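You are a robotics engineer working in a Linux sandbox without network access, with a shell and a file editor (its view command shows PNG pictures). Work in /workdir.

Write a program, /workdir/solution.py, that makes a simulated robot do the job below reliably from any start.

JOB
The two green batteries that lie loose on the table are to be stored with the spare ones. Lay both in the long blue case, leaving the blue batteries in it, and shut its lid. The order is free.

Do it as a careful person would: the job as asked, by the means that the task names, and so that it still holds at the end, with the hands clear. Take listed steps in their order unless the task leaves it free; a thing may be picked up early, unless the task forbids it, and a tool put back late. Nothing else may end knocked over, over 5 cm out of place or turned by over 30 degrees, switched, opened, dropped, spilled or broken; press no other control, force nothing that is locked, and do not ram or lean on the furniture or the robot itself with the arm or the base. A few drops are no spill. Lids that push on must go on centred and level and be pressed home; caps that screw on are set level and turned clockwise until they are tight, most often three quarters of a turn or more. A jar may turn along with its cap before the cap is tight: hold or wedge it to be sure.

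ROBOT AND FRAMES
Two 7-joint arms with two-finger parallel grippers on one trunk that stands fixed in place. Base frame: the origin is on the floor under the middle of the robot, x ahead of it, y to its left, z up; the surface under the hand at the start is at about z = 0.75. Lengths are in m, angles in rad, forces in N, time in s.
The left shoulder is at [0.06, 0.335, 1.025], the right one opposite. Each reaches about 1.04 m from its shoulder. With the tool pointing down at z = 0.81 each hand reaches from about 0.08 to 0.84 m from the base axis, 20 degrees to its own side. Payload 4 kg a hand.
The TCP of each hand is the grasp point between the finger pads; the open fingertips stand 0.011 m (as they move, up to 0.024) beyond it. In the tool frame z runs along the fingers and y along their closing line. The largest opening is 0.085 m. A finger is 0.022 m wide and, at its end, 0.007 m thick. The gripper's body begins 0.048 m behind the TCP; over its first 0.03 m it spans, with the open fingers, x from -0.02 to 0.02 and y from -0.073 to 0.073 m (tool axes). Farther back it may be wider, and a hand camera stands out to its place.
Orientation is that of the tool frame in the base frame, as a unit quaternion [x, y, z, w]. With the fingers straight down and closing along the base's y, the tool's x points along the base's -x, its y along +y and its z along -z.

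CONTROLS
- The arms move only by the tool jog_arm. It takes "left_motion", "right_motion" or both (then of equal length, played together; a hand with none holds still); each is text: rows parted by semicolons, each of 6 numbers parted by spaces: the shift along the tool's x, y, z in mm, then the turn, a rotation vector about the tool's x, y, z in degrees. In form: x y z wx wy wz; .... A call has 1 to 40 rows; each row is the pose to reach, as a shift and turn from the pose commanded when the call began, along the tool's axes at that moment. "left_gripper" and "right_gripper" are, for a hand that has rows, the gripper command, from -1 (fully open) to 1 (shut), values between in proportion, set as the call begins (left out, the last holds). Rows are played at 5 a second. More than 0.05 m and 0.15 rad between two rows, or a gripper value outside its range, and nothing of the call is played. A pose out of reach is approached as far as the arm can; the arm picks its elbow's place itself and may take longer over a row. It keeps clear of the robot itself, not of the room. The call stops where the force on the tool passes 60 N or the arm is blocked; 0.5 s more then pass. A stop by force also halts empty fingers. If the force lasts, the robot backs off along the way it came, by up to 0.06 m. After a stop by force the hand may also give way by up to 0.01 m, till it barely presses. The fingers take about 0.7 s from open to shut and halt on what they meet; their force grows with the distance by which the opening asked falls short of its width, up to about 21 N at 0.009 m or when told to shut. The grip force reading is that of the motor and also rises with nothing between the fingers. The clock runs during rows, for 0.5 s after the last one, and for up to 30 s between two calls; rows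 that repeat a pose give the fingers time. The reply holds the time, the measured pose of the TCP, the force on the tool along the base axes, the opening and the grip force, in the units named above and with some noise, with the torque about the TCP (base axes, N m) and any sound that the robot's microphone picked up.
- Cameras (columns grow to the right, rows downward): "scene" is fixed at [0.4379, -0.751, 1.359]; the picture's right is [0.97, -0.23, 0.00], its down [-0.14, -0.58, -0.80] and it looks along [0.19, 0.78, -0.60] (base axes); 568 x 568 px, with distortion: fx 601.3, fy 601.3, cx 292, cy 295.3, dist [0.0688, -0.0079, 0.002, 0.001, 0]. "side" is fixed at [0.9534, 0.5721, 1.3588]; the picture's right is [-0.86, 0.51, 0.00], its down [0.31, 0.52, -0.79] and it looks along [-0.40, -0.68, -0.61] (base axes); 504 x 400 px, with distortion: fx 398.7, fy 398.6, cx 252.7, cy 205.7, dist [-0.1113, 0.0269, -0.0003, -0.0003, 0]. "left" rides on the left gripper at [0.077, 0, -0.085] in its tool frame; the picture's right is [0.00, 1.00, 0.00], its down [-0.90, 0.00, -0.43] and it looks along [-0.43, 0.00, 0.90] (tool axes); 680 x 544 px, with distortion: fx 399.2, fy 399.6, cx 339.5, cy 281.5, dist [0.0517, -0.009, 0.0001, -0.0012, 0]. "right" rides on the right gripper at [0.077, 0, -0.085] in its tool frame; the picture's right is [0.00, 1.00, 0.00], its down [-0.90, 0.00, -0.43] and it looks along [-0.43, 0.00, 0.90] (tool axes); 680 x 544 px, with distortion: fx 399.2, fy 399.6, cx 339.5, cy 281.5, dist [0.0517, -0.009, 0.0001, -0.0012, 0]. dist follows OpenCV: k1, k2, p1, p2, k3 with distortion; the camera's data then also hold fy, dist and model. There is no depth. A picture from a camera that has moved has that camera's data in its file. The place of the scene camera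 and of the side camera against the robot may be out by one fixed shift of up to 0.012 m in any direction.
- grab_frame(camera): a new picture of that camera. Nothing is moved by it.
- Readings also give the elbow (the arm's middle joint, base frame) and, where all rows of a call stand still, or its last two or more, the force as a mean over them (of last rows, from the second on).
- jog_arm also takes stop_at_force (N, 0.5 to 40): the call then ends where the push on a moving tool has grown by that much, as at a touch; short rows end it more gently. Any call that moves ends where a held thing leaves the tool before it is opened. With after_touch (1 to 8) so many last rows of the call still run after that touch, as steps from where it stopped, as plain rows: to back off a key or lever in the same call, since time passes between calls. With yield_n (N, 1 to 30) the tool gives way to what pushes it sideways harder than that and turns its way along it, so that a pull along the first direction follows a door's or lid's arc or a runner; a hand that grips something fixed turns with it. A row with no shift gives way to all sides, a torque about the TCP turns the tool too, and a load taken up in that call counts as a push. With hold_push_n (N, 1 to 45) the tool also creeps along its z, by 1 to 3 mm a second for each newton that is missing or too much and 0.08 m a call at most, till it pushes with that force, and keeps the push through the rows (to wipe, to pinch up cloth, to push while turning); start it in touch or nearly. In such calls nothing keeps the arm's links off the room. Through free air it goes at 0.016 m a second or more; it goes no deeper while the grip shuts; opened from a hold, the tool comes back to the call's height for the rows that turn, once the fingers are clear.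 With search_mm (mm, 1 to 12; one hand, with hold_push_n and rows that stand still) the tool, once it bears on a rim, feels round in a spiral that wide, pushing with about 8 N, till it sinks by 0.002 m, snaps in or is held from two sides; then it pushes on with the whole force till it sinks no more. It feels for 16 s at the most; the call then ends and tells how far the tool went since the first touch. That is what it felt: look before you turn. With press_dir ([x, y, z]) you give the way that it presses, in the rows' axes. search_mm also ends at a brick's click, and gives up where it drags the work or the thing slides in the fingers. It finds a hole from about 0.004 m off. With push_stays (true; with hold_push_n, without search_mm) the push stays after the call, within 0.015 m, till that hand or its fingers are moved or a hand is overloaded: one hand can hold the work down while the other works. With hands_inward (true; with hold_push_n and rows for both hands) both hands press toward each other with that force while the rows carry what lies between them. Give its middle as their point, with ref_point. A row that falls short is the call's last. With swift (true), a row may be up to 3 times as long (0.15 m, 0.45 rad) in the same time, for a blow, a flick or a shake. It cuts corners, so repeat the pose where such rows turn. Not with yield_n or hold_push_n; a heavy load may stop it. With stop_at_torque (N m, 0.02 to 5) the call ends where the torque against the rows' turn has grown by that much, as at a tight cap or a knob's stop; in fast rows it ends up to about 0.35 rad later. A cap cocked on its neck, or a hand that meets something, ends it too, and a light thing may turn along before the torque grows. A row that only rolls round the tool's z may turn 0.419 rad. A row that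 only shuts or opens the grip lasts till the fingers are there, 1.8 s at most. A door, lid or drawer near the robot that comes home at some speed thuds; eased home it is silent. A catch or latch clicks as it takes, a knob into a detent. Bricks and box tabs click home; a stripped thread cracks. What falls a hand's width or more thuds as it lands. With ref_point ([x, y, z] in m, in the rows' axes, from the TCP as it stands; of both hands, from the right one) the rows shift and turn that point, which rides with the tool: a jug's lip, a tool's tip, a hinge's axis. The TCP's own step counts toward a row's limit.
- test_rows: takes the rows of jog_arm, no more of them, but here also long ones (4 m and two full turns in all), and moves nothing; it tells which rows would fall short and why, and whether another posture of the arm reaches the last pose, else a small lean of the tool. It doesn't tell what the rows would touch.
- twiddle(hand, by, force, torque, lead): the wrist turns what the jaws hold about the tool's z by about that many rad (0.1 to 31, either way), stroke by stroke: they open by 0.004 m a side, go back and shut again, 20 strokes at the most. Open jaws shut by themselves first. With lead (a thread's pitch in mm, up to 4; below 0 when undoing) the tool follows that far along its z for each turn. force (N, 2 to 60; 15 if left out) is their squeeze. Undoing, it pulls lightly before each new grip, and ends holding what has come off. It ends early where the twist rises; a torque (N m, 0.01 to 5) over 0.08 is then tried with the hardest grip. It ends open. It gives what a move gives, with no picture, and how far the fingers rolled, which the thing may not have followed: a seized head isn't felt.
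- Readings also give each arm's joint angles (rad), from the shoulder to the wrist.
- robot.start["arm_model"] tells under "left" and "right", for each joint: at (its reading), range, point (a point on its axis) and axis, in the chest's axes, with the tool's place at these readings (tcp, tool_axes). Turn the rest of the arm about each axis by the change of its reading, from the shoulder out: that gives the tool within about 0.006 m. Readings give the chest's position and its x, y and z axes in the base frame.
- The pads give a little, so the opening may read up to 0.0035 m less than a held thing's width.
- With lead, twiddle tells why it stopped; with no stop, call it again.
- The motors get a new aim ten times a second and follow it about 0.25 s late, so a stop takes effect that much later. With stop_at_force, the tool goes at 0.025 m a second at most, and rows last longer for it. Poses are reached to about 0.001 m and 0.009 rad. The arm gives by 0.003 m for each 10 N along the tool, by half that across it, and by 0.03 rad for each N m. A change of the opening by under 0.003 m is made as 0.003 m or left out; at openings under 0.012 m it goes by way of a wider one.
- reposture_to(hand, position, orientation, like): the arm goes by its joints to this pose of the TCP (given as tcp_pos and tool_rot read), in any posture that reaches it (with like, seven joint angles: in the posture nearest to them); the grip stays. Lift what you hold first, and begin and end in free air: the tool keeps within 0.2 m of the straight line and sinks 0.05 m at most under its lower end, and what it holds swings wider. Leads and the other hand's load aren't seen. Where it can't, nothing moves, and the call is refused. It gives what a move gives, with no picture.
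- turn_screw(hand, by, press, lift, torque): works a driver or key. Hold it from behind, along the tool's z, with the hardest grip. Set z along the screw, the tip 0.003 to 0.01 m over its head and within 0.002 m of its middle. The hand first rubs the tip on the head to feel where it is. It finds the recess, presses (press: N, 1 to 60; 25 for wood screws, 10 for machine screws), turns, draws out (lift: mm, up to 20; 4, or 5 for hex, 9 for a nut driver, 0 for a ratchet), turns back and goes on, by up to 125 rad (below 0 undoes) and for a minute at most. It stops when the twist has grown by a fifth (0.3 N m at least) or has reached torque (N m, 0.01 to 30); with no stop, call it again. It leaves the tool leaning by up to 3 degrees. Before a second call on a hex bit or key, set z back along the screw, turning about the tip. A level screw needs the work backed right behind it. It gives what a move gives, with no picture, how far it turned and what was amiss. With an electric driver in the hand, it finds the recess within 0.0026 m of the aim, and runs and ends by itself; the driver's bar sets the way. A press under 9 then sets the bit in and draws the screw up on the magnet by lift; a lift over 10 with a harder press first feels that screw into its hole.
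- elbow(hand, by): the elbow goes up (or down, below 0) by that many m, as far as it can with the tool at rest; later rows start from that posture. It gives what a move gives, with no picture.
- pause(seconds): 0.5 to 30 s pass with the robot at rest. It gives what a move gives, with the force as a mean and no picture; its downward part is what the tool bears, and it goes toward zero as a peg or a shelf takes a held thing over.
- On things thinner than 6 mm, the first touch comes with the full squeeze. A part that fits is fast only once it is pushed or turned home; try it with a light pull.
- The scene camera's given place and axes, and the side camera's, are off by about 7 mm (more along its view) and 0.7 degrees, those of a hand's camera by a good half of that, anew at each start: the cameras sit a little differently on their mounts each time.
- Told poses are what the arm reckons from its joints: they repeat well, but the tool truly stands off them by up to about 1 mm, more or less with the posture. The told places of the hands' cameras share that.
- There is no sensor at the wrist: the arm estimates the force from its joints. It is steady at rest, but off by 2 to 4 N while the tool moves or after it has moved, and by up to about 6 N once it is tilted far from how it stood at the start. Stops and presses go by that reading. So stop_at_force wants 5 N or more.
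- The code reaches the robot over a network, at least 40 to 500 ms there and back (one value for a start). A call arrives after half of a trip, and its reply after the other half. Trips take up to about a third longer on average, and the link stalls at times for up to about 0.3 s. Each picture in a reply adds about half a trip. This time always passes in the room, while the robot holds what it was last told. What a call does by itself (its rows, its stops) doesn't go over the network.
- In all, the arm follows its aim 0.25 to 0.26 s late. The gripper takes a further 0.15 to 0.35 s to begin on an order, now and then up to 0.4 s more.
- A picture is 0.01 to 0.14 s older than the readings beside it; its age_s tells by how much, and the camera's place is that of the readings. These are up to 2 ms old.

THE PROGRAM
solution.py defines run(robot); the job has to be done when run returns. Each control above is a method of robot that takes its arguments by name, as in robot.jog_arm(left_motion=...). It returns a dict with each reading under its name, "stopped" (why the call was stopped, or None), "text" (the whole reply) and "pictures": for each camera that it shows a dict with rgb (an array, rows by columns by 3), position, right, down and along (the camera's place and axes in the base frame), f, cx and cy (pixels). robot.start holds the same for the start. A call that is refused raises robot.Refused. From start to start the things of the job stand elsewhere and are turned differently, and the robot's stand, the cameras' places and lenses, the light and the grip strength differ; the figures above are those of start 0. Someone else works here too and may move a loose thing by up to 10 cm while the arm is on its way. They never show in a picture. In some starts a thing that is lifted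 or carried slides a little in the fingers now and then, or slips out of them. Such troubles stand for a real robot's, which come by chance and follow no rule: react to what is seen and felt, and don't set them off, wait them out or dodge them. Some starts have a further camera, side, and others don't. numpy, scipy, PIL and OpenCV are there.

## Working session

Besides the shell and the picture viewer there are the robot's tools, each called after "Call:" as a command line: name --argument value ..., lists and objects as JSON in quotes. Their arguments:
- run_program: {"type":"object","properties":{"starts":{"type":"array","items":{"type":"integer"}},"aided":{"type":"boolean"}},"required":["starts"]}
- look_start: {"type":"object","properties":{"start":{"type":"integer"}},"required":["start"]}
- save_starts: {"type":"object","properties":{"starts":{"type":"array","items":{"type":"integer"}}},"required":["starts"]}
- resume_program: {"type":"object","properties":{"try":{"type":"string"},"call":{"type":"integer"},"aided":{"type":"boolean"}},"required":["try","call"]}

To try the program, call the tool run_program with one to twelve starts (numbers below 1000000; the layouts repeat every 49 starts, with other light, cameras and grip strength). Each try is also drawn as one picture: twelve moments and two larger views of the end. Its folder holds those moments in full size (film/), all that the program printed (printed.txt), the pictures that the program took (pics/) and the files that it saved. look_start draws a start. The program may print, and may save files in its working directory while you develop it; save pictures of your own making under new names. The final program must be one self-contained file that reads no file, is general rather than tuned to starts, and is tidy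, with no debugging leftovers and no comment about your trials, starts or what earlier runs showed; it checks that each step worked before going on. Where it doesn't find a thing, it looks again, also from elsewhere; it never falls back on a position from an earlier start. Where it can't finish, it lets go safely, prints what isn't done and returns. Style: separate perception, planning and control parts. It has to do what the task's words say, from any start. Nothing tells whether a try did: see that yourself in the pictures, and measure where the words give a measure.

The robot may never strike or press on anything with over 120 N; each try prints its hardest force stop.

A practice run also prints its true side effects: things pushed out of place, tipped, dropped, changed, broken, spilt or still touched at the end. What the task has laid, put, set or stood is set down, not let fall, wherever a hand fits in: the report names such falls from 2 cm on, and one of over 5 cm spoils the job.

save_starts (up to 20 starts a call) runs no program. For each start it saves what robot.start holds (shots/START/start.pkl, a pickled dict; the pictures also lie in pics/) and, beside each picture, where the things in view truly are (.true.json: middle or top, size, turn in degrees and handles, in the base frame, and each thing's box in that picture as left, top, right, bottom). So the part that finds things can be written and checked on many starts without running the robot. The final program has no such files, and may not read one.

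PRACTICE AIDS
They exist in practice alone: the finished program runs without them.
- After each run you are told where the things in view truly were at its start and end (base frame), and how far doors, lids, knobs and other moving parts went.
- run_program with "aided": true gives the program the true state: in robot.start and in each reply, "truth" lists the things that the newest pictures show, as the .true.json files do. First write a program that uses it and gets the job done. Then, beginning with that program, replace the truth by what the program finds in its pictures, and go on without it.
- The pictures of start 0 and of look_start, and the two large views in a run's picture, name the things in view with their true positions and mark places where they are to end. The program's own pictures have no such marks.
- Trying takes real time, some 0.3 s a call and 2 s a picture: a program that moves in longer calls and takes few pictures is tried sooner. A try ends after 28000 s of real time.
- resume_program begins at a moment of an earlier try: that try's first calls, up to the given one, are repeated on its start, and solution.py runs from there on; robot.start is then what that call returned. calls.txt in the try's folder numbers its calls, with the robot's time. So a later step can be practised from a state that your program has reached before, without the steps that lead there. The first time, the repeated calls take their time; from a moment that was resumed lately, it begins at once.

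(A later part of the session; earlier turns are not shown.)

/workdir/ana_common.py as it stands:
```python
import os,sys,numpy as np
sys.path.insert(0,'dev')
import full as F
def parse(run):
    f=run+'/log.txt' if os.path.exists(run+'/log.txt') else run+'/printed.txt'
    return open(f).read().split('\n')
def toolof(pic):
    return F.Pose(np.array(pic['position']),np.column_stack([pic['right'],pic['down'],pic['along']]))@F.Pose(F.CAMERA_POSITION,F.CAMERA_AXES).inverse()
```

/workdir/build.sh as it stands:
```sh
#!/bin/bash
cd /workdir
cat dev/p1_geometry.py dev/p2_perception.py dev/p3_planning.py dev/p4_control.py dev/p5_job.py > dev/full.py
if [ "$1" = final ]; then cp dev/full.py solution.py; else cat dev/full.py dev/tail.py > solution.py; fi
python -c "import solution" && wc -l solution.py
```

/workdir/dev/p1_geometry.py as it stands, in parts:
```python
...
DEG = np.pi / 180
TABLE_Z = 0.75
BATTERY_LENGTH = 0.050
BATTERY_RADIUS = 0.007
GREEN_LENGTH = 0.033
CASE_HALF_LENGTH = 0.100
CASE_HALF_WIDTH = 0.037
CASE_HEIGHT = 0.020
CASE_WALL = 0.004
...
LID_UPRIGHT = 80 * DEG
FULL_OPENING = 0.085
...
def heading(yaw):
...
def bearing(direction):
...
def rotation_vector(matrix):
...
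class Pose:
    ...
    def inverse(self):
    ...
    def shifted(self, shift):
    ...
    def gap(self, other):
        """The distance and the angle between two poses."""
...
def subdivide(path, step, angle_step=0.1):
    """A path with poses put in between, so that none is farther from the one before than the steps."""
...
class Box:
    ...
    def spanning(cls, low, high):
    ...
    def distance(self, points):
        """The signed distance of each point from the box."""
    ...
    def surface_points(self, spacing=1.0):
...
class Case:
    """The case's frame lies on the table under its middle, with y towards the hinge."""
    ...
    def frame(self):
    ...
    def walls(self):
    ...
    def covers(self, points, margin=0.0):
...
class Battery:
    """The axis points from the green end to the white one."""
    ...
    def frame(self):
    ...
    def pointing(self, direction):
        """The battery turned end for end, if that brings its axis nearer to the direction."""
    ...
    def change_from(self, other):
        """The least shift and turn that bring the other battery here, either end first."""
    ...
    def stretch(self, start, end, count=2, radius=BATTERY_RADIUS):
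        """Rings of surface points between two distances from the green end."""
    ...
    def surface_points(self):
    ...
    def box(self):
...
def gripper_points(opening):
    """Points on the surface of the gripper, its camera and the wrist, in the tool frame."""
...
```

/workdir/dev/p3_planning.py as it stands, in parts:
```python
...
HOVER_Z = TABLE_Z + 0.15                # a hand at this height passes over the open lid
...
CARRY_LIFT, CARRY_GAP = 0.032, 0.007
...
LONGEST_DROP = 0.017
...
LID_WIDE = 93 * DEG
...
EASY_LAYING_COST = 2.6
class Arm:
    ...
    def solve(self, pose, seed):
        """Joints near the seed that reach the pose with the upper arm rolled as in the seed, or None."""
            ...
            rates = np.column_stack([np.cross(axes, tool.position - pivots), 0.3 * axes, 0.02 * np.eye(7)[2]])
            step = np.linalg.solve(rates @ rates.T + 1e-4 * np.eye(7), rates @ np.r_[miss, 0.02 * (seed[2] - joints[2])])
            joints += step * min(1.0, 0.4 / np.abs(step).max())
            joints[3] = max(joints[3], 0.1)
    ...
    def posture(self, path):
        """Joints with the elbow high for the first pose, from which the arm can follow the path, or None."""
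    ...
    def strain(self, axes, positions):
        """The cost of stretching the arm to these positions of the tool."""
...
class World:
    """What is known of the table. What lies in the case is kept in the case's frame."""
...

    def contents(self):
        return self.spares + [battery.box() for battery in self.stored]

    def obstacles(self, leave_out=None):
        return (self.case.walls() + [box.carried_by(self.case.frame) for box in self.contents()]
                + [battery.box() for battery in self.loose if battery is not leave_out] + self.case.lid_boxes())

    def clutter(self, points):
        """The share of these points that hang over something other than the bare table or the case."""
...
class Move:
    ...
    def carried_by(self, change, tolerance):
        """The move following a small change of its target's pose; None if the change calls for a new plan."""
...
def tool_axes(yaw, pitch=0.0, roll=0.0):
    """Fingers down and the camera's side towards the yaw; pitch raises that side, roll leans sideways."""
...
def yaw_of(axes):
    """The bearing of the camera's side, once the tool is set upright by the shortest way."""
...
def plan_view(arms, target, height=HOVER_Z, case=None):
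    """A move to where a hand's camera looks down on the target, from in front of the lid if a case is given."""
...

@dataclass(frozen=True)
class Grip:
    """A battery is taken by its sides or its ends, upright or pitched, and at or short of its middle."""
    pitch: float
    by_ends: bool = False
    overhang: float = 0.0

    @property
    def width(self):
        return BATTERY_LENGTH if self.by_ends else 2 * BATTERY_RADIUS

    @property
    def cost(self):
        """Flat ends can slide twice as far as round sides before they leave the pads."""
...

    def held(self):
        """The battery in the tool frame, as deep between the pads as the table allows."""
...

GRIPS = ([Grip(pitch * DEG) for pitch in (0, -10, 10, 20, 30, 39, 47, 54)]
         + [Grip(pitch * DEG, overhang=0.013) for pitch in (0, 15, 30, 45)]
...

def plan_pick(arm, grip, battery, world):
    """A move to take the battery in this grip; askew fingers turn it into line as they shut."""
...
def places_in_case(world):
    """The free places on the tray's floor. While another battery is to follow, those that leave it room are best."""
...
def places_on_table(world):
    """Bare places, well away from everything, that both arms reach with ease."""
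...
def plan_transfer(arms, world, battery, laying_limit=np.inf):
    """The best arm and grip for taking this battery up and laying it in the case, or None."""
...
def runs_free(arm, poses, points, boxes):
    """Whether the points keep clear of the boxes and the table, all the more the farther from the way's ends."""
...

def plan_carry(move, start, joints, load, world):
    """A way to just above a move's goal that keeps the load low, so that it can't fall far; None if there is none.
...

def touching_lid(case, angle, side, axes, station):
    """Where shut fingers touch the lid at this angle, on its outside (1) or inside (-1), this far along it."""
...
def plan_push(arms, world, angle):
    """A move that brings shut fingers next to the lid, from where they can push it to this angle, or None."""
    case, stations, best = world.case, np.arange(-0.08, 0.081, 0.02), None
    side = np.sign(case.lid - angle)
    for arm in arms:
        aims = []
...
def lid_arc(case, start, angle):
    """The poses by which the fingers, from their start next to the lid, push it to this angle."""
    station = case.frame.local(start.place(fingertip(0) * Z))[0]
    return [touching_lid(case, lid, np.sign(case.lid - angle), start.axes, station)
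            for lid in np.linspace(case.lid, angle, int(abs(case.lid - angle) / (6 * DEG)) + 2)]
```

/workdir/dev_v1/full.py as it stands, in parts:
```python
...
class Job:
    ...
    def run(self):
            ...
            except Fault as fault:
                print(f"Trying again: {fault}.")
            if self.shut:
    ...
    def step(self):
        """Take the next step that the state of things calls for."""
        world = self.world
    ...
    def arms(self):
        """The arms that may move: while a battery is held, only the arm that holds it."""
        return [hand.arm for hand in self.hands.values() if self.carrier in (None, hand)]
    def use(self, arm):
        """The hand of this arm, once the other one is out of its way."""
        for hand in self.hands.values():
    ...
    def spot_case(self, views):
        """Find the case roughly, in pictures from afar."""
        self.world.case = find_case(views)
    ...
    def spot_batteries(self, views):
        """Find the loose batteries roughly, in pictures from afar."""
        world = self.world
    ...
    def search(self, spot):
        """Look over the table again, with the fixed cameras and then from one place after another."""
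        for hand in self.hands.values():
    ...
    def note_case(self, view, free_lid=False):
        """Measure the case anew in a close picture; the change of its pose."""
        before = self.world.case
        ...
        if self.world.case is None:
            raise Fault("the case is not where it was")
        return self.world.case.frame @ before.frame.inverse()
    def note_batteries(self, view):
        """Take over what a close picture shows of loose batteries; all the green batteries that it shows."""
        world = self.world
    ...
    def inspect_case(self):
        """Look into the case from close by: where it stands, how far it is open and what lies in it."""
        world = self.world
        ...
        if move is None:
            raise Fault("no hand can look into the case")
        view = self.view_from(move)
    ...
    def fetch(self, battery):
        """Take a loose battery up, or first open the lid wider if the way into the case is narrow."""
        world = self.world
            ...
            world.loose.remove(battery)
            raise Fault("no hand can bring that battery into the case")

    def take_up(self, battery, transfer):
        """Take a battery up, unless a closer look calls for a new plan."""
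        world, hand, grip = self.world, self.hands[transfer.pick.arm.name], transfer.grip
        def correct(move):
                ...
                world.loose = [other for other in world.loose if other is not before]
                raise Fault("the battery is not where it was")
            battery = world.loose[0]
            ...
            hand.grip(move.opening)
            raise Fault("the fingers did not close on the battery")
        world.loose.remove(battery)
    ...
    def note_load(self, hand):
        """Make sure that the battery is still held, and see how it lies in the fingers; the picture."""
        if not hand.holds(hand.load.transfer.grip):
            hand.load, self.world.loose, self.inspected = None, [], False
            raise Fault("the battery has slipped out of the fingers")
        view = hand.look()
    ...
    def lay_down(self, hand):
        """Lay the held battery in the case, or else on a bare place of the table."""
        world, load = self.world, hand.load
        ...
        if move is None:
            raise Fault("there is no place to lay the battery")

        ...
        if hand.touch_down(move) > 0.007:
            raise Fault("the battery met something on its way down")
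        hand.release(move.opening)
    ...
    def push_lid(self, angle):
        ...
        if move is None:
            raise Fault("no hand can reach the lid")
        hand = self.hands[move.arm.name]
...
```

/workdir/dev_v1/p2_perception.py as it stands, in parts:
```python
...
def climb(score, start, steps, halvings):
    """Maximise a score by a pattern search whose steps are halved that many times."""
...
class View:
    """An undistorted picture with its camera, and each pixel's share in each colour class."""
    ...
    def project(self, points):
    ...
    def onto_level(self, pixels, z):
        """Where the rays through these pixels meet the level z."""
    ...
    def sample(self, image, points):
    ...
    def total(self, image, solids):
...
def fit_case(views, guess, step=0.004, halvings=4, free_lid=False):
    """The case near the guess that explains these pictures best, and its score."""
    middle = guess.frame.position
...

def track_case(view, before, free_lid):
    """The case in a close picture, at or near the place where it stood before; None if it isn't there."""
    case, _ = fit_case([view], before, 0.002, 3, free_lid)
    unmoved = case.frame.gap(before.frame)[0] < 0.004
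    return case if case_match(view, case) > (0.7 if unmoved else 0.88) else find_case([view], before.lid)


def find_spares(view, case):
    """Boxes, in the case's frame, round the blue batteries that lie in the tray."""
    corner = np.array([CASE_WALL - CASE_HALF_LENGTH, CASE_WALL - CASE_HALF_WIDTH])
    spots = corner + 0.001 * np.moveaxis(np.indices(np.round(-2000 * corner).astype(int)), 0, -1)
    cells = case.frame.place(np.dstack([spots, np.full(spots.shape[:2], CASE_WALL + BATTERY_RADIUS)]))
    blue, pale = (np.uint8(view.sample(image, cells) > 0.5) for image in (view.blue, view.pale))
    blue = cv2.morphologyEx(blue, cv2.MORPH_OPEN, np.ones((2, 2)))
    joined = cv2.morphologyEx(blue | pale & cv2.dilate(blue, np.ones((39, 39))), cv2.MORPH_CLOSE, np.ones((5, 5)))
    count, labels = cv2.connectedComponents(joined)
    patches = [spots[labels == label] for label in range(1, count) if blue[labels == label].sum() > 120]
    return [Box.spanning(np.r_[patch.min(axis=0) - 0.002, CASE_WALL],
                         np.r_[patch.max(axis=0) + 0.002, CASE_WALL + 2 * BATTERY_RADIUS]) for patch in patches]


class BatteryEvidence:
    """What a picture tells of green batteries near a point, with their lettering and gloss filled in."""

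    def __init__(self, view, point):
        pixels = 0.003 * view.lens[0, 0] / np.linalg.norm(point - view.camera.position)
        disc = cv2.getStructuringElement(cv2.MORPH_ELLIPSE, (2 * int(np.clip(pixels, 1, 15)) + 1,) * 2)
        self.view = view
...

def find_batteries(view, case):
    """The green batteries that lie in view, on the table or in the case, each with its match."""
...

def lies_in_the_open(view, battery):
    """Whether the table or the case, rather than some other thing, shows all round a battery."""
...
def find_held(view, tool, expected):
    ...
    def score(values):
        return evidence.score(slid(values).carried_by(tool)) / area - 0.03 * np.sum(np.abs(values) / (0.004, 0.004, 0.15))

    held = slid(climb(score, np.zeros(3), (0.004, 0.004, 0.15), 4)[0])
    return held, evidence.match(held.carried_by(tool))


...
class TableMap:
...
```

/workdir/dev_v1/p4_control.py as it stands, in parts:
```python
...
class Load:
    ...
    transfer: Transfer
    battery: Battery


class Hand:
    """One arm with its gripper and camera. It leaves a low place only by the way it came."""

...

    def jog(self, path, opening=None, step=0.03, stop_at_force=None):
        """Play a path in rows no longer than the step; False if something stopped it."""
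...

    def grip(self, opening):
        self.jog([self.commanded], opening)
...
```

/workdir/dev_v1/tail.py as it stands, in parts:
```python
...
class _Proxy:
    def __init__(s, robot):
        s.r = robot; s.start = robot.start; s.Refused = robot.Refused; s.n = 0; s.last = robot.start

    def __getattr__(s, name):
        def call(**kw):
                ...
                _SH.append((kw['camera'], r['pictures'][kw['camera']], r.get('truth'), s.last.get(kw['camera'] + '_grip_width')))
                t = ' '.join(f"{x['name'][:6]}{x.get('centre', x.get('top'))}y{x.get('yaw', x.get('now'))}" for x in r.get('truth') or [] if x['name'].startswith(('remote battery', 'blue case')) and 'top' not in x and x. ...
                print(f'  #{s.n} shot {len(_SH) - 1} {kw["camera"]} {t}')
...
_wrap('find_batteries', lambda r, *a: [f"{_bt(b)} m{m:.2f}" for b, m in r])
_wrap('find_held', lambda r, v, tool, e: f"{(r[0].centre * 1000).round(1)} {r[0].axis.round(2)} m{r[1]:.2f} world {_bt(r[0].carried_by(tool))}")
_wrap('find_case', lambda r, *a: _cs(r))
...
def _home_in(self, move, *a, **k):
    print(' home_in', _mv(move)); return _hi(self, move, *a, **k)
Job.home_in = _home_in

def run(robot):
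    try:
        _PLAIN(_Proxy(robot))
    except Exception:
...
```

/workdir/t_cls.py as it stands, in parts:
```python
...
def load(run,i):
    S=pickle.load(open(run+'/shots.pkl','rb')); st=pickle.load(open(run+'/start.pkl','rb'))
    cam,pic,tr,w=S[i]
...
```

```bash
cd /workdir && python - <<'EOF'
def sub(path, old, new, count=1):
    s=open(path).read()
    assert s.count(old)>=1, (path, old)
    open(path,'w').write(s.replace(old,new,count))
def between(path, a, b, new):
    s=open(path).read(); i=s.index(a); j=s.index(b,i) if b else len(s)
    open(path,'w').write(s[:i]+new+s[j:])

# ---------------- perception
q='dev/p2_perception.py'
between(q,'def track_case','def find_spares','''def track_case(view, before, free_lid):
    """The case in a close picture, at or near the place where it stood before; None if it isn't there."""
    lids = [before.lid, *np.array([5, 40, 70, 80, 88]) * DEG] if free_lid else [before.lid]
    case, _ = max((fit_case([view], replace(before, lid=lid), 0.002, 3, free_lid) for lid in lids),
                  key=lambda fit: fit[1])
    unmoved = case.frame.gap(before.frame)[0] < 0.004
    return case if case_match(view, case) > (0.7 if unmoved else 0.88) else find_case([view], before.lid)


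class CaseWatch:
    """Tells from a fixed camera whether the case has left its place, even while an arm hides a part of it."""

    def __init__(self, view, case):
        self.case, _ = fit_case([view], case)
        self.usual = self._stray(view, case.lid)

    def _stray(self, view, lid):
        """How much of the case's colour shows beside its place, as a share of the tray's area."""
        around = Box.spanning((-0.2, -0.14, 0), (0.2, 0.14, 0.1)).carried_by(self.case.frame).surface_points()
        solids = replace(self.case, lid=lid).solids()
        return (view.total(view.cyan, [around]) - view.total(view.cyan, solids)) / view.area(solids[0])

    def sees_a_move(self, view, lid):
        return self._stray(view, lid) > self.usual + 0.15


''')
between(q,'def find_batteries','def lies_in_the_open','''def fit_battery(evidence, patch, level):
    """The battery lying at this level whose green part covers a patch."""
    middle = patch.mean(axis=0)
    along = np.linalg.svd(patch - middle, full_matrices=False)[2][0]

    def lying(values):
        axis = heading(values[2])
        return Battery(np.r_[values[:2], level] + axis * (BATTERY_LENGTH - GREEN_LENGTH) / 2, axis)

    fits = [climb(lambda values: evidence.score(lying(values)), (*middle[:2], bearing(along) + flip),
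                  (0.003, 0.003, 0.2), 4) for flip in (0, np.pi)]
    return lying(max(fits, key=lambda fit: fit[1])[0])


def halves(patch):
    """The patch of two batteries that touch, cut into the two halves that are most like one each."""
    spread = np.array([2 * BATTERY_RADIUS, GREEN_LENGTH]) / np.sqrt(12)
    cuts = [np.array_split(patch[np.argsort(patch @ heading(angle))], 2) for angle in np.arange(18) * 10 * DEG]
    return min(cuts, key=lambda pair: sum(
        np.abs(np.sqrt(np.abs(np.linalg.eigvalsh(np.cov(half[:, :2].T)))) - spread).sum() for half in pair))


def find_batteries(view, case):
    """The green batteries that lie in view, on the table or in the case, each with its match."""
    joined = cv2.morphologyEx(view.green, cv2.MORPH_CLOSE, np.ones((3, 3)))
    found = []
    for patch in view.blobs(joined, TABLE_Z + BATTERY_RADIUS, 0.00012, 0.0018):
        middle = patch.mean(axis=0)
        evidence = BatteryEvidence(view, middle)
        level = TABLE_Z + BATTERY_RADIUS + (CASE_WALL if case is not None and case.covers(middle) else 0)
        batteries = [fit_battery(evidence, patch, level)]
        if len(patch) > 1.45 * view.area(batteries[0].stretch(0, GREEN_LENGTH)):
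            batteries = [fit_battery(evidence, half, level) for half in halves(patch)]
        found += [(battery, evidence.match(battery)) for battery in batteries]
    return distinct([pair for pair in found if pair[1] > 0.35], 0.009)


def at_true_level(view, battery, case, spares):
    """The battery as fitted, or higher up along the line of sight if it lies on the tray's rim or on the spares."""
    local = battery.carried_by(case.frame.inverse())
    core = np.abs(local.stretch(0.004, BATTERY_LENGTH - 0.004, radius=0.0))
    on_rim = np.any(core[:, :2] > (CASE_HALF_LENGTH - CASE_WALL, CASE_HALF_WIDTH - CASE_WALL))
    on_spares = any(box.distance(local.centre) < -0.004 for box in spares)
    if not case.covers(battery.centre) or not (on_rim or on_spares):
        return battery
    level = TABLE_Z + CASE_HEIGHT + BATTERY_RADIUS
    return Battery(view.onto_level(view.project([battery.centre]), level)[0], battery.axis)


''')
sub(q,'''        return evidence.score(slid(values).carried_by(tool)) / area - 0.03 * np.sum(np.abs(values) / (0.004, 0.004, 0.15))

    held = slid(climb(score, np.zeros(3), (0.004, 0.004, 0.15), 4)[0])
    return held, evidence.match(held.carried_by(tool))
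''','''        return evidence.score(slid(values).carried_by(tool)) / area - 0.03 * np.sum(np.abs(values) / steps)

    steps = (0.004, 0.004, 0.15)
    return slid(climb(score, np.zeros(3), steps, 4)[0])
''')

# ---------------- planning
p='dev/p3_planning.py'
between(p,'@dataclass(frozen=True)\nclass Grip','    def held(self)','''@dataclass(frozen=True)
class Grip:
    """A battery is taken by its sides or its ends, upright or pitched, and at or short of its middle."""
    pitch: float
    cost: float
    by_ends: bool = False
    overhang: float = 0.0

    @property
    def width(self):
        return BATTERY_LENGTH if self.by_ends else 2 * BATTERY_RADIUS

''')
between(p,'GRIPS = (','def plan_pick','''# The ends are preferred: they can slide twice as far as the round sides before they leave the pads.
GRIPS = ([Grip(pitch * DEG, 0.0, by_ends=True) for pitch in (0, -10, 15, 28, 39, 47, 54)]
         + [Grip(pitch * DEG, 0.4) for pitch in (0, -10, 10, 20, 30, 39, 47, 54)]
         + [Grip(pitch * DEG, 1.2, overhang=0.013) for pitch in (0, 15, 30, 45)]
         + [Grip(0.0, 4.0, by_ends=True, overhang=0.007)])


''')
between(p,'def plan_carry','def touching_lid','''def plan_low_ways(move, start, load, world):
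    """Ways to just above the goal of a move that keep the load so low that it can't fall far, the best first.

    Each leads round the lid by a bare place, at which the tool stands upright and turns either way round."""
    arm, end, boxes = move.arm, move.path[1], world.obstacles()
    points = np.vstack([gripper_points(move.opening), load])
    spots = np.array(list(product(np.arange(0.36, 0.86, 0.04), np.arange(-0.52, 0.53, 0.04),
                                  [TABLE_Z + CARRY_LIFT + points[:, 2].max()])))
    spots = spots[np.isfinite(arm.strain(tool_axes(0), spots)) & (world.table.room(spots) > 0.03)]
    costs = [np.linalg.norm(spot - start.position) + np.linalg.norm(spot - end.position)
             + world.clutter(np.linspace([start.position, end.position], spot, 10).reshape(-1, 3)) for spot in spots]
    first = yaw_of(start.axes)
    short = (yaw_of(end.axes) - first + np.pi) % (2 * np.pi) - np.pi
    for swing, shares in product((short, short - np.copysign(2 * np.pi, short)), ((0, 0.5, 1), (0.3, 0.7))):
        ways = ([start, *(Pose(spot, tool_axes(first + share * swing)) for share in shares), end]
                for spot in spots[np.argsort(costs)])
        yield from islice((way[1:] for way in ways if runs_free(arm, subdivide(way, 0.03, 0.3), points[::6], boxes)
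                           and runs_free(arm, subdivide(way, 0.008), points, boxes)), 1)


''')
sub(p,"    side = np.sign(case.lid - angle)\n","    side = side_to_push(angle)\n")
sub(p,"np.sign(case.lid - angle), start.axes","side_to_push(angle), start.axes")
sub(p,"def touching_lid(",'''def side_to_push(angle):
    return 1 if angle < LID_UPRIGHT else -1


def touching_lid(''')
sub(p,'''    def contents(self):
        return self.spares + [battery.box() for battery in self.stored]

    def obstacles(self, leave_out=None):
        return (self.case.walls() + [box.carried_by(self.case.frame) for box in self.contents()]
''','''    def in_tray(self, battery):
        return self.case.covers(battery.centre) and battery.centre[2] < TABLE_Z + CASE_HEIGHT

    def obstacles(self, leave_out=None):
        contents = self.spares + [battery.box() for battery in self.stored]
        return (self.case.walls() + [box.carried_by(self.case.frame) for box in contents]
''')
sub(p,'''            step = np.linalg.solve(rates @ rates.T + 1e-4 * np.eye(7), rates @ np.r_[miss, 0.02 * (seed[2] - joints[2])])
''','''            wanted = np.r_[miss, 0.02 * (seed[2] - joints[2])]
            step = np.linalg.solve(rates @ rates.T + 1e-4 * np.eye(7), rates @ wanted)
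''')

# ---------------- control
c='dev/p4_control.py'
sub(c,'''    battery: Battery


class Hand''','''    battery: Battery
    misses: int = 0


class Hand''')
between(c,'    def jog(self','    def grip(self','''    def _motion(self, poses):
        rows = [self.commanded.inverse() @ pose for pose in poses]
        return {f"{self.name}_motion": "; ".join(
            " ".join(f"{value:.2f}" for value in (*row.position * 1000, *rotation_vector(row.axes) / DEG))
            for row in rows)}

    def can_follow(self, path):
        """Whether the arm reaches every pose of a path from its present posture."""
        poses = subdivide([self.commanded, *path], 0.12, 0.6)[1:]
        with suppress(self.robot.Refused):
            return not any("fall short" in key for key in self.robot.test_rows(**self._motion(poses)))
        return False

    def jog(self, path, opening=None, step=0.03, stop_at_force=None):
        """Play a path in rows no longer than the step; False if something stopped it."""
        poses = subdivide([self.commanded, *path], step)[1:]
        options = {} if stop_at_force is None else {"stop_at_force": stop_at_force}
        if opening is not None and self.load is None:
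            options[f"{self.name}_gripper"] = float(np.clip(1 - 2 * opening / FULL_OPENING, -1, 1))
        for first in range(0, len(poses), 40):
            batch = poses[first:first + 40]
            if not self._settle(self.robot.jog_arm(**self._motion(batch), **options), batch[-1]):
                return False
        return True

    def follow(self, path, opening=None, step=0.03):
        """Play a path through free air."""
        if not self.jog(path, opening, step):
            raise Fault(f"the {self.name} hand was stopped on its way")

    def thread(self, path):
        """Play a low path between things, and keep each leg of it as a part of the way back."""
        for pose in path:
            self.way_back.insert(0, self.commanded)
            self.follow([pose], step=0.02)

    def touch_down(self, move):
        """Go slowly from just above a move's goal to the goal, or to a touch; how far short the hand stays."""
        self.way_back = move.path[1::-1]
        self.jog(move.path[1:], step=0.003, stop_at_force=8)
        return self.pose.gap(move.path[-1])[0]

    def back_out(self, keep=0):
        """Go along the way back, short of so many of its last poses."""
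        while len(self.way_back) > keep:
            self.follow(self.way_back[:1], step=0.015)
            del self.way_back[0]

''')
EOF
cat > dev/p5_job.py <<'EOF'


# ======================================================================================
# The job
# ======================================================================================

BATTERIES = 2
MOST_STEPS, MOST_SEARCHES, MOST_WIDENINGS, MOST_PRESSES = 50, 2, 2, 3
SEARCH_SPOTS = [(0.72, -0.2), (0.72, 0.2), (0.9, 0.0), (0.5, 0.0),
                (0.88, -0.35), (0.88, 0.35), (0.55, -0.4), (0.55, 0.4)]


class Job:
    def __init__(self, robot):
        self.robot = robot
        self.hands = {name: Hand(robot, name) for name in ("left", "right")}
        self.world = World(TableMap())
        self.watch = None
        self.inspected = self.shut = False
        self.vain_searches = self.widenings = self.presses = self.new_plans = 0

    def run(self):
        try:
            views = {name: self.hands[name].view(picture) if name in self.hands else View(picture)
                     for name, picture in self.robot.start["pictures"].items()}
            self.spot_case(views)
            self.spot_batteries(views)
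            for _ in range(MOST_STEPS):
                try:
                    self.step()
                except (Fault, self.robot.Refused) as fault:
                    print(f"Trying again: {fault}.")
                if self.shut or self.presses >= MOST_PRESSES or self.vain_searches > MOST_SEARCHES:
                    break
        finally:
            self.withdraw()
            self.report()

    def step(self):
        """Take the next step that the state of things calls for."""
        world = self.world
        if world.case is None:
            self.search(self.spot_case)
        elif self.carrier:
            self.lay_down(self.carrier)
        elif not self.inspected:
            self.inspect_case()
        elif len(world.stored) < BATTERIES and world.loose:
            self.fetch(world.loose[0])
        elif len(world.stored) < BATTERIES and self.vain_searches < MOST_SEARCHES:
            self.search(self.spot_batteries)
        else:
            self.shut_lid()

    @property
    def carrier(self):
        return next((hand for hand in self.hands.values() if hand.load), None)

    @property
    def arms(self):
        """The arms that may move: while a battery is held, only the arm that holds it."""
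        return [hand.arm for hand in self.hands.values() if self.carrier in (None, hand)]

    def use(self, arm):
        """The hand of this arm, once the other one is out of its way."""
        for hand in self.hands.values():
            if hand.arm is not arm:
                hand.park()
        return self.hands[arm.name]

    # ---- keeping track of things

    def fixed_view(self, camera):
        return View(self.robot.grab_frame(camera=camera)["pictures"][camera])

    def view_from(self, move):
        hand = self.use(move.arm)
        hand.travel(move, FULL_OPENING)
        return hand.look()

    def spot_case(self, views):
        """Find the case roughly, in pictures from afar."""
        case = self.world.case = find_case(list(views.values()))
        self.watch = CaseWatch(views["scene"], case) if case is not None and "scene" in views else None
        self.inspected = False
        return case is not None

    def spot_batteries(self, views):
        """Find the loose batteries roughly, in pictures from afar."""
        world = self.world
        for view in views.values():
            world.table.add(view)
        sightings = [(battery, match / np.linalg.norm(battery.centre - view.camera.position))
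                     for view in views.values() for battery, match in find_batteries(view, world.case)
                     if match > 0.5 and lies_in_the_open(view, battery)
                     and (world.case is None or not world.case.covers(battery.centre))]
        world.loose = [battery for battery, _ in distinct(sightings, 0.06)]
        return bool(world.loose)

    def search(self, spot):
        """Look over the table again, with the fixed cameras and then from one place after another."""
        for hand in self.hands.values():
            hand.park()
        if spot({name: self.fixed_view(name) for name in self.robot.start["pictures"] if name not in self.hands}):
            return
        for place in SEARCH_SPOTS:
            move = plan_view(self.arms, np.r_[place, TABLE_Z], TABLE_Z + 0.3)
            if move and spot({move.arm.name: self.view_from(move)}):
                return
        self.vain_searches += 1
        self.inspected = False

    def check_case_stands(self):
        """Make sure that nobody has moved the case, before a hand goes low beside it."""
        if self.watch is not None and self.watch.sees_a_move(self.fixed_view("scene"), self.world.case.lid):
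            self.world.case = None
            raise Fault("the case seems to have been moved")

    def note_case(self, view, free_lid=False):
        """Measure the case anew in a close picture; the change of its pose."""
        before = self.world.case
        self.world.case = track_case(view, before, free_lid)
        if self.world.case is None:
            raise Fault("the case is not where it was")
        return self.world.case.frame @ before.frame.inverse()

    def note_batteries(self, view):
        """Take over what a close picture shows of loose batteries; all the green batteries that it shows."""
        world = self.world
        world.table.add(view)
        seen = [at_true_level(view, battery, world.case, world.spares)
                for battery, match in find_batteries(view, world.case) if match > 0.5]
        loose = [battery for battery in seen if not world.in_tray(battery)]
        world.loose = loose + [old for old in world.loose
                               if view.sample(view.wood, old.stretch(0.005, GREEN_LENGTH, 4, 0.003)).mean() < 0.7
                               and all(np.linalg.norm(old.centre - new.centre) > 0.05 for new in loose)]
        return seen

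    def note_load(self, hand):
        """Make sure that the battery is still held, and see how it lies in the fingers; the picture."""
        if not hand.holds(hand.load.transfer.grip):
            hand.load, self.world.loose, self.inspected = None, [], False
            raise Fault("the battery has slipped out of the fingers")
        view = hand.look()
        hand.load.battery = find_held(view, hand.pose, hand.load.battery)
        return view

    def inspect_case(self):
        """Look into the case from close by: where it stands, how far it is open and what lies in it."""
        world = self.world
        before = world.case.frame
        move = plan_view(self.arms, before.position, case=world.case)
        if move is None:
            raise Fault("no hand can look into the case")
        view = self.view_from(move)
        self.note_case(view, free_lid=True)
        self.inspected = before.gap(world.case.frame)[0] < 0.03
        if self.inspected and world.case.lid > 60 * DEG:
            world.spares = find_spares(view, world.case) or world.spares
            world.stored = [battery.carried_by(world.case.frame.inverse())
                            for battery in self.note_batteries(view) if world.in_tray(battery)]

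    # ---- moving things

    def corrected(self, move, change):
        """The move after a change of its target, or None for a new plan; each new plan in a row allows more."""
        move = move.carried_by(change, 0.005 + 0.002 * self.new_plans)
        self.new_plans += move is None
        return move

    def home_in(self, move, measure, opening=None, low_way=None):
        """Go to just above the goal of a move and follow the changes measured on the way; None for a new plan."""
        hand = self.use(move.arm)
        if low_way:
            hand.thread(low_way)
        else:
            hand.travel(move, opening)
            move = self.corrected(move, measure(move))
            if move is None:
                return None
            hand.follow(move.path[:1])
            hand.thread(move.path[1:2])
        hand.way_back = move.path[:1]
        move = self.corrected(move, measure(move))
        if move is not None:
            self.new_plans = 0
        return move

    def fetch(self, battery):
        """Take a loose battery up, or first open the lid wider if the way into the case is narrow."""
        world = self.world
        self.check_case_stands()
        can_widen = world.case.lid < LID_WIDE - 6 * DEG and self.widenings < MOST_WIDENINGS
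        transfer = plan_transfer(self.arms, world, battery, EASY_LAYING_COST if can_widen else np.inf)
        if transfer is not None:
            self.take_up(battery, transfer)
        elif can_widen:
            self.widen_lid()
        else:
            world.loose.remove(battery)
            raise Fault("no hand can bring that battery into the case")

    def take_up(self, battery, transfer):
        """Take a battery up, unless a closer look calls for a new plan."""
        world, hand, grip = self.world, self.hands[transfer.pick.arm.name], transfer.grip
        confirmed = []

        def measure(move):
            nonlocal battery
            before = battery
            confirmed.extend(self.note_batteries(hand.look()))
            world.loose.sort(key=lambda other: np.linalg.norm(other.centre - before.centre))
            if not world.loose or world.loose[0] not in confirmed:
                world.loose = [other for other in world.loose if other is not before]
                raise Fault("the battery is not where it was")
            battery = world.loose[0]
            return battery.change_from(before)

        move = self.home_in(transfer.pick, measure, transfer.pick.opening)
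        if move is None:
            return
        if hand.touch_down(move) > 0.004:
            raise Fault("the fingers met something on their way down")
        hand.grip(0.0)
        if not hand.holds(grip):
            hand.grip(move.opening)
            raise Fault("the fingers did not close on the battery")
        world.loose.remove(battery)
        hand.load = Load(replace(transfer, pick=move), grip.held().pointing(battery.axis @ hand.pose.axes))

    def lay_down(self, hand):
        """Lay the held battery in the case, or else on a bare place of the table."""
        world, load = self.world, hand.load
        hand.back_out(keep=1)
        self.note_load(hand)
        plan = partial(plan_laying, hand.arm, load.transfer.grip, load.battery, world)
        move = plan(places_in_case(world), load.transfer.laying_limit)
        into_case = move is not None
        move = move or plan(places_on_table(world)) or plan(places_on_table(world), longest_drop=BATTERY_LENGTH)
        if move is None:
            self.put_back(hand)
            raise Fault("there is no place to lay the battery")

        def measure(move):
            before = load.battery
            view = self.note_load(hand)
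            x, y, z = move.path[-1].axes @ (before.centre - load.battery.centre)
            slide = Pose(np.array([x, y, max(z, 0.0)]))
            return slide @ self.note_case(view) if into_case else slide

        self.check_case_stands()
        ways = plan_low_ways(move, hand.commanded, load.battery.surface_points(), world) if self.inspected else []
        move = self.home_in(move, measure, low_way=next((way for way in ways if hand.can_follow(way + move.path[::-1])), None))
        if move is None:
            return
        if hand.touch_down(move) > min(0.007 + 0.005 * load.misses, LONGEST_DROP):
            load.misses += 1
            raise Fault("the battery met something on its way down")
        hand.release(move.opening)
        if into_case:
            self.inspected = False
        else:
            world.loose.insert(0, load.battery.carried_by(move.path[-1]))
        hand.back_out()

    def put_back(self, hand):
        """Set the held battery down where it was taken up."""
        pick = hand.load.transfer.pick
        hand.travel(pick)
        hand.thread(pick.path[1:2])
        hand.touch_down(pick)
        hand.release(pick.opening)
        hand.back_out()

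    def reach_lid(self, angle):
        """Bring shut fingers next to the lid; the hand and its arc to this angle, or None for a new plan."""
        move = plan_push(self.arms, self.world, angle)
        if move is None:
            raise Fault("no hand can reach the lid")
        hand = self.hands[move.arm.name]
        move = self.home_in(move, lambda _: self.note_case(hand.look()), 0.0)
        if move is None:
            return None, None
        self.inspected = False
        hand.touch_down(move)
        hand.way_back = move.path[::-1]
        return hand, lid_arc(self.world.case, move.path[-1], angle)

    def widen_lid(self):
        self.widenings += 1
        hand, arc = self.reach_lid(LID_WIDE)
        if hand:
            hand.jog(arc, step=0.004, stop_at_force=10)
            hand.back_out()

    def shut_lid(self):
        """Push the lid down and press it, harder each time, till its catch clicks."""
        hand, arc = self.reach_lid(0.0)
        if hand:
            hand.way_back, hand.clicked = [], False
            hand.jog(arc[:-1], step=0.005, stop_at_force=10)
            hand.jog([arc[-1].shifted(-(0.004 + 0.003 * self.presses) * Z)], step=0.0015,
                     stop_at_force=12 + 8 * self.presses)
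            self.shut = hand.clicked
            self.presses += 1
            hand.rise(HOVER_Z)

    def withdraw(self):
        """Let go of what is held, and take both hands away."""
        for hand in sorted(self.hands.values(), key=lambda hand: hand.load is None):
            with suppress(Fault, self.robot.Refused):
                if hand.load:
                    self.put_back(hand)
                hand.park()

    def report(self):
        missing = BATTERIES - len(self.world.stored)
        if missing > 0:
            print(f"Not done: {missing} of the green batteries could not be seen to lie in the case.")
        if not self.shut:
            print("Not done: the lid has not clicked shut.")
        if self.shut and missing <= 0:
            print("Done: both green batteries lie in the case and its lid is shut.")


def run(robot):
    Job(robot).run()
EOF
python - <<'EOF'
s=open('/workdir/dev/tail.py').read()
s=s.replace('''_wrap('find_held', lambda r, v, tool, e: f"{(r[0].centre * 1000).round(1)} {r[0].axis.round(2)} m{r[1]:.2f} world {_bt(r[0].carried_by(tool))}")''','''_wrap('find_held', lambda r, v, tool, e: f"{(r.centre * 1000).round(1)} {r.axis.round(2)} world {_bt(r.carried_by(tool))}")''')
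s=s.replace('''            else:
                s.last = r''','''            elif name == 'test_rows':
                print(f'  #{s.n} test_rows', r['text'][:200])
            else:
                s.last = r''')
s=s.replace('''print(' home_in', _mv(move));''','''print(' home_in', _mv(move), 'LOW' if k.get('low_way') else 'HIGHCARRY' if 'low_way' in k else '');''')
s=s.replace('''

def run(robot):''','''_sm = CaseWatch.sees_a_move
def _sees(self, view, lid):
    print(f' watch {self._stray(view, lid):.3f} usual {self.usual:.3f}'); return _sm(self, view, lid)
CaseWatch.sees_a_move = _sees


def run(robot):''')
open('/workdir/dev/tail.py','w').write(s)
EOF
./build.sh; awk 'length>120{print FILENAME": "FNR}' dev/p?_*.py
cat > t_pair.py <<'EOF'
import pickle,sys,glob,numpy as np
from ana_common import *
from t_cls import load
for run in sorted(sum([glob.glob(a) for a in sys.argv[1:]],[])):
    S=pickle.load(open(run+'/shots.pkl','rb'))
    for i,(cam,pic,tr,w) in enumerate(S[:22]):
        B=[x for x in tr if x['name']=='remote battery']
        if len(B)<2 or np.linalg.norm(np.subtract(B[0]['centre'],B[1]['centre']))>0.05: continue
        c=[x for x in tr if x['name']=='blue case' and 'centre' in x]
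        if not c: continue
        case=F.Case(*c[0]['centre'][:2],c[0]['yaw']*F.DEG)
        v=load(run,i)
        print(run,i,cam,[(x['centre'],x['yaw']) for x in B],'->',[(b.centre.round(3).tolist(),round(F.bearing(b.axis)/F.DEG),round(m,2)) for b,m in F.find_batteries(v,case)])
EOF
cat t_cls.py | head -30; python t_pair.py runs/010_start1060
```

```text
1622 solution.py
dev/p5_job.py: 253
import pickle,sys,numpy as np,cv2
sys.path.insert(0,'dev')
import full as F
def load(run,i):
    S=pickle.load(open(run+'/shots.pkl','rb')); st=pickle.load(open(run+'/start.pkl','rb'))
    cam,pic,tr,w=S[i]
    if cam not in ('left','right'): return F.View(pic),None,tr,w
    v=F.View(pic,F.find_mount_error(st['pictures'][cam])[0])
    tool=F.Pose(np.array(pic['position']),np.column_stack([pic['right'],pic['down'],pic['along']]))@F.Pose(F.CAMERA_POSITION,F.CAMERA_AXES).inverse()
    v.disregard([tool.place(b.surface_points()) for b in F.finger_boxes(w)])
    return v,tool,tr,w
if __name__=='__main__':
    rows=[]
    for a in sys.argv[1:]:
        run,i=a.split(':'); v=load('runs/'+run,int(i))[0]
        im=(255*(v.rgb/255.)**0.75).astype(np.uint8)
        c=(v.wood[...,None]*[160,110,40]+v.cyan[...,None]*[0,220,220]+v.green[...,None]*[0,255,0]+v.blue[...,None]*[0,0,255]+v.pale[...,None]*[230,230,230]).clip(0,255).astype(np.uint8)
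        r=np.hstack([cv2.resize(im,(425,340),interpolation=cv2.INTER_AREA),cv2.resize(c,(425,340),interpolation=cv2.INTER_AREA)]); cv2.putText(r,a,(5,20),0,0.6,(255,0,0),2); rows.append(r)
    if len(rows)%2: rows.append(rows[0]*0)
    cv2.imwrite('pics/m.png',np.vstack([np.hstack(rows[i:i+2]) for i in range(0,len(rows),2)])[...,::-1])Traceback (most recent call last):
  File "/workdir/t_pair.py", line 13, in <module>
    print(run,i,cam,[(x['centre'],x['yaw']) for x in B],'->',[(b.centre.round(3).tolist(),round(F.bearing(b.axis)/F.DEG),round(m,2)) for b,m in F.find_batteries(v,case)])
                                                                                                                                                ~~~~~~~~~~~~~~~~^^^^^^^^
  File "/workdir/dev/full.py", line 556, in find_batteries
    joined = cv2.morphologyEx(view.green, cv2.MORPH_CLOSE, np.ones((3, 3)))
                              ^^^^^^^^^^
AttributeError: 'tuple' object has no attribute 'green'
```

```bash
cd /workdir && python - <<'EOF'
def sub(path, old, new, count=1):
    s=open(path).read()
    assert s.count(old)>=1, (path, old)
    open(path,'w').write(s.replace(old,new,count))
def between(path, a, b, new):
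    s=open(path).read(); i=s.index(a); j=s.index(b,i) if b else len(s)
    open(path,'w').write(s[:i]+new+s[j:])
j='dev/p5_job.py'
sub(j,'''        move = self.home_in(move, measure, low_way=next((way for way in ways if hand.can_follow(way + move.path[::-1])), None))
''','''        low_way = next((way for way in ways if hand.can_follow(way + move.path[::-1])), None)
        move = self.home_in(move, measure, low_way=low_way)
''')
between(j,'    def reach_lid','    def withdraw','''    def reach_lid(self, angle):
        """Bring shut fingers next to the lid; the hand, and the arc by which it pushes the lid to this angle."""
        for _ in range(4):
            move = plan_push(self.arms, self.world, angle)
            if move is None:
                break
            hand = self.hands[move.arm.name]
            move = self.home_in(move, lambda _: self.note_case(hand.look()), 0.0)
            if move is not None:
                self.inspected = False
                hand.touch_down(move)
                hand.way_back = move.path[::-1]
                return hand, lid_arc(self.world.case, move.path[-1], angle)
        raise Fault("no hand can reach the lid")

    def widen_lid(self):
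        self.widenings += 1
        hand, arc = self.reach_lid(LID_WIDE)
        hand.jog(arc, step=0.004, stop_at_force=10)
        hand.back_out()

    def shut_lid(self):
        """Push the lid down and press it, harder at each try, till its catch clicks."""
        hand, arc = self.reach_lid(0.0)
        hand.way_back, hand.clicked = [], False
        hand.jog(arc[:-1], step=0.005, stop_at_force=10)
        hand.jog([arc[-1].shifted(-(0.004 + 0.003 * self.presses) * Z)], step=0.0015,
                 stop_at_force=12 + 8 * self.presses)
        self.shut = hand.clicked
        self.presses += 1
        hand.rise(HOVER_Z)

''')
sub('t_pair.py','v=load(run,i)','v=load(run,i)[0]')
EOF
./build.sh; python t_pair.py runs/010_start1060 'runs/009*' | cut -c1-260
```

```text
1622 solution.py
runs/009_start10 11 left [([0.675, 0.095, 0.761], 161.0), ([0.659, 0.059, 0.79], 144.0)] -> [([0.678, 0.099, 0.761], 151, np.float64(0.41))]
runs/009_start10 12 left [([0.675, 0.095, 0.761], 161.0), ([0.66, 0.065, 0.761], 145.0)] -> [([0.675, 0.095, 0.761], 161, np.float64(1.0)), ([0.66, 0.065, 0.761], 145, np.float64(1.0))]
runs/009_start10 13 left [([0.675, 0.095, 0.761], 161.0), ([0.66, 0.065, 0.761], 145.0)] -> [([0.674, 0.095, 0.761], 160, np.float64(1.0)), ([0.66, 0.065, 0.761], 144, np.float64(1.0))]
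runs/009_start10 14 left [([0.675, 0.095, 0.761], 161.0), ([0.66, 0.065, 0.761], 145.0)] -> [([0.675, 0.095, 0.761], 160, np.float64(1.0)), ([0.66, 0.065, 0.761], 144, np.float64(1.0))]
runs/009_start12 12 left [([0.584, 0.09, 0.761], -1.0), ([0.572, 0.042, 0.761], -1.0)] -> [([0.584, 0.089, 0.761], -1, np.float64(1.0)), ([0.571, 0.042, 0.761], -1, np.float64(1.0))]
runs/009_start12 13 left [([0.584, 0.09, 0.761], -1.0), ([0.572, 0.042, 0.761], -1.0)] -> [([0.584, 0.09, 0.761], 0, np.float64(1.0)), ([0.572, 0.042, 0.761], -1, np.float64(0.98))]
runs/009_start12 14 left [([0.584, 0.09, 0.761], -1.0), ([0.572, 0.042, 0.761], -1.0)] -> [([0.584, 0.09, 0.761], -1, np.float64(1.0)), ([0.572, 0.042, 0.761], -1, np.float64(1.0))]
runs/009_start14 12 left [([0.699, -0.012, 0.761], -153.0), ([0.679, 0.027, 0.761], 27.0)] -> [([0.699, -0.013, 0.761], -152, np.float64(1.0)), ([0.68, 0.027, 0.761], 27, np.float64(1.0))]
runs/009_start14 13 left [([0.699, -0.012, 0.761], -153.0), ([0.679, 0.027, 0.761], 27.0)] -> [([0.699, -0.012, 0.761], -155, np.float64(1.0)), ([0.68, 0.027, 0.761], 27, np.float64(0.98))]
runs/009_start14 14 left [([0.699, -0.012, 0.761], -153.0), ([0.679, 0.027, 0.761], 27.0)] -> [([0.699, -0.012, 0.761], -152, np.float64(1.0)), ([0.679, 0.028, 0.761], 27, np.float64(0.98))]
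runs/009_start16 12 left [([0.736, 0.116, 0.761], -92.0), ([0.783, 0.114, 0.761], 88.0)] -> [([0.783, 0.115, 0.761], 89, np.float64(1.0)), ([0.736, 0.115, 0.761], -91, np.float64(1.0))]
runs/009_start16 13 left [([0.736, 0.116, 0.761], -92.0), ([0.783, 0.114, 0.761], 88.0)] -> [([0.736, 0.115, 0.761], -92, np.float64(1.0)), ([0.783, 0.115, 0.761], 89, np.float64(0.72))]
runs/009_start16 14 left [([0.736, 0.116, 0.761], -92.0), ([0.783, 0.114, 0.761], 88.0)] -> [([0.783, 0.116, 0.761], 89, np.float64(0.72)), ([0.736, 0.116, 0.761], -91, np.float64(0.51))]
runs/009_start18 12 left [([0.711, 0.068, 0.761], 126.0), ([0.668, 0.049, 0.761], -69.0)] -> [([0.669, 0.05, 0.761], -69, np.float64(1.0)), ([0.712, 0.07, 0.761], 126, np.float64(0.99))]
runs/009_start18 13 right [([0.711, 0.068, 0.761], 126.0), ([0.668, 0.049, 0.761], -69.0)] -> [([0.67, 0.047, 0.761], -69, np.float64(1.0)), ([0.713, 0.067, 0.761], 126, np.float64(0.69))]
runs/009_start18 14 right [([0.711, 0.068, 0.761], 126.0), ([0.668, 0.049, 0.761], -69.0)] -> [([0.67, 0.048, 0.761], -69, np.float64(1.0)), ([0.713, 0.068, 0.761], 127, np.float64(0.66))]
runs/009_start7 13 left [([0.801, 0.136, 0.761], -175.0), ([0.781, 0.099, 0.761], -26.0)] -> [([0.8, 0.137, 0.761], -176, np.float64(1.0)), ([0.781, 0.099, 0.761], -26, np.float64(1.0))]
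runs/009_start7 14 left [([0.801, 0.136, 0.761], -175.0), ([0.781, 0.099, 0.761], -26.0)] -> []
runs/009_start7 15 left [([0.801, 0.136, 0.761], -175.0), ([0.781, 0.099, 0.761], -26.0)] -> []
runs/009_start8 16 right [([0.572, 0.149, 0.787], 147.0), ([0.534, 0.13, 0.761], -63.0)] -> [([0.581, 0.144, 0.761], 148, np.float64(0.67))]
runs/009_start8 17 left [([0.574, 0.149, 0.761], 147.0), ([0.534, 0.13, 0.761], -63.0)] -> [([0.534, 0.129, 0.761], -64, np.float64(1.0)), ([0.573, 0.148, 0.761], 147, np.float64(1.0))]
runs/009_start8 18 left [([0.574, 0.149, 0.761], 147.0), ([0.534, 0.13, 0.761], -63.0)] -> [([0.534, 0.128, 0.761], -64, np.float64(1.0)), ([0.573, 0.148, 0.761], 147, np.float64(1.0))]
runs/009_start8 19 left [([0.574, 0.149, 0.761], 147.0), ([0.534, 0.13, 0.761], -63.0)] -> [([0.534, 0.128, 0.761], -64, np.float64(1.0)), ([0.573, 0.147, 0.761], 147, np.float64(1.0))]
runs/010_start1060 14 right [([0.825, 0.077, 0.796], 125.0), ([0.841, 0.089, 0.761], 124.0)] -> []
runs/010_start1060 15 left [([0.828, 0.084, 0.761], 124.0), ([0.842, 0.09, 0.761], 124.0)] -> [([0.85, 0.075, 0.761], -15, np.float64(1.0)), ([0.832, 0.087, 0.761], 147, np.float64(0.97))]
runs/010_start1060 18 right [([0.828, 0.084, 0.761], 124.0), ([0.842, 0.09, 0.761], 124.0)] -> [([0.829, 0.081, 0.761], 133, np.float64(1.0)), ([0.841, 0.085, 0.761], 128, np.float64(0.99))]
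runs/010_start1060 19 left [([0.828, 0.084, 0.761], 124.0), ([0.842, 0.09, 0.761], 124.0)] -> [([0.851, 0.072, 0.761], 0, np.float64(1.0)), ([0.839, 0.068, 0.761], -112, np.float64(1.0))]
runs/010_start1060 20 left [([0.828, 0.084, 0.761], 124.0), ([0.842, 0.09, 0.761], 124.0)] -> [([0.831, 0.084, 0.761], 123, np.float64(1.0)), ([0.841, 0.088, 0.761], 117, np.float64(1.0))]
```

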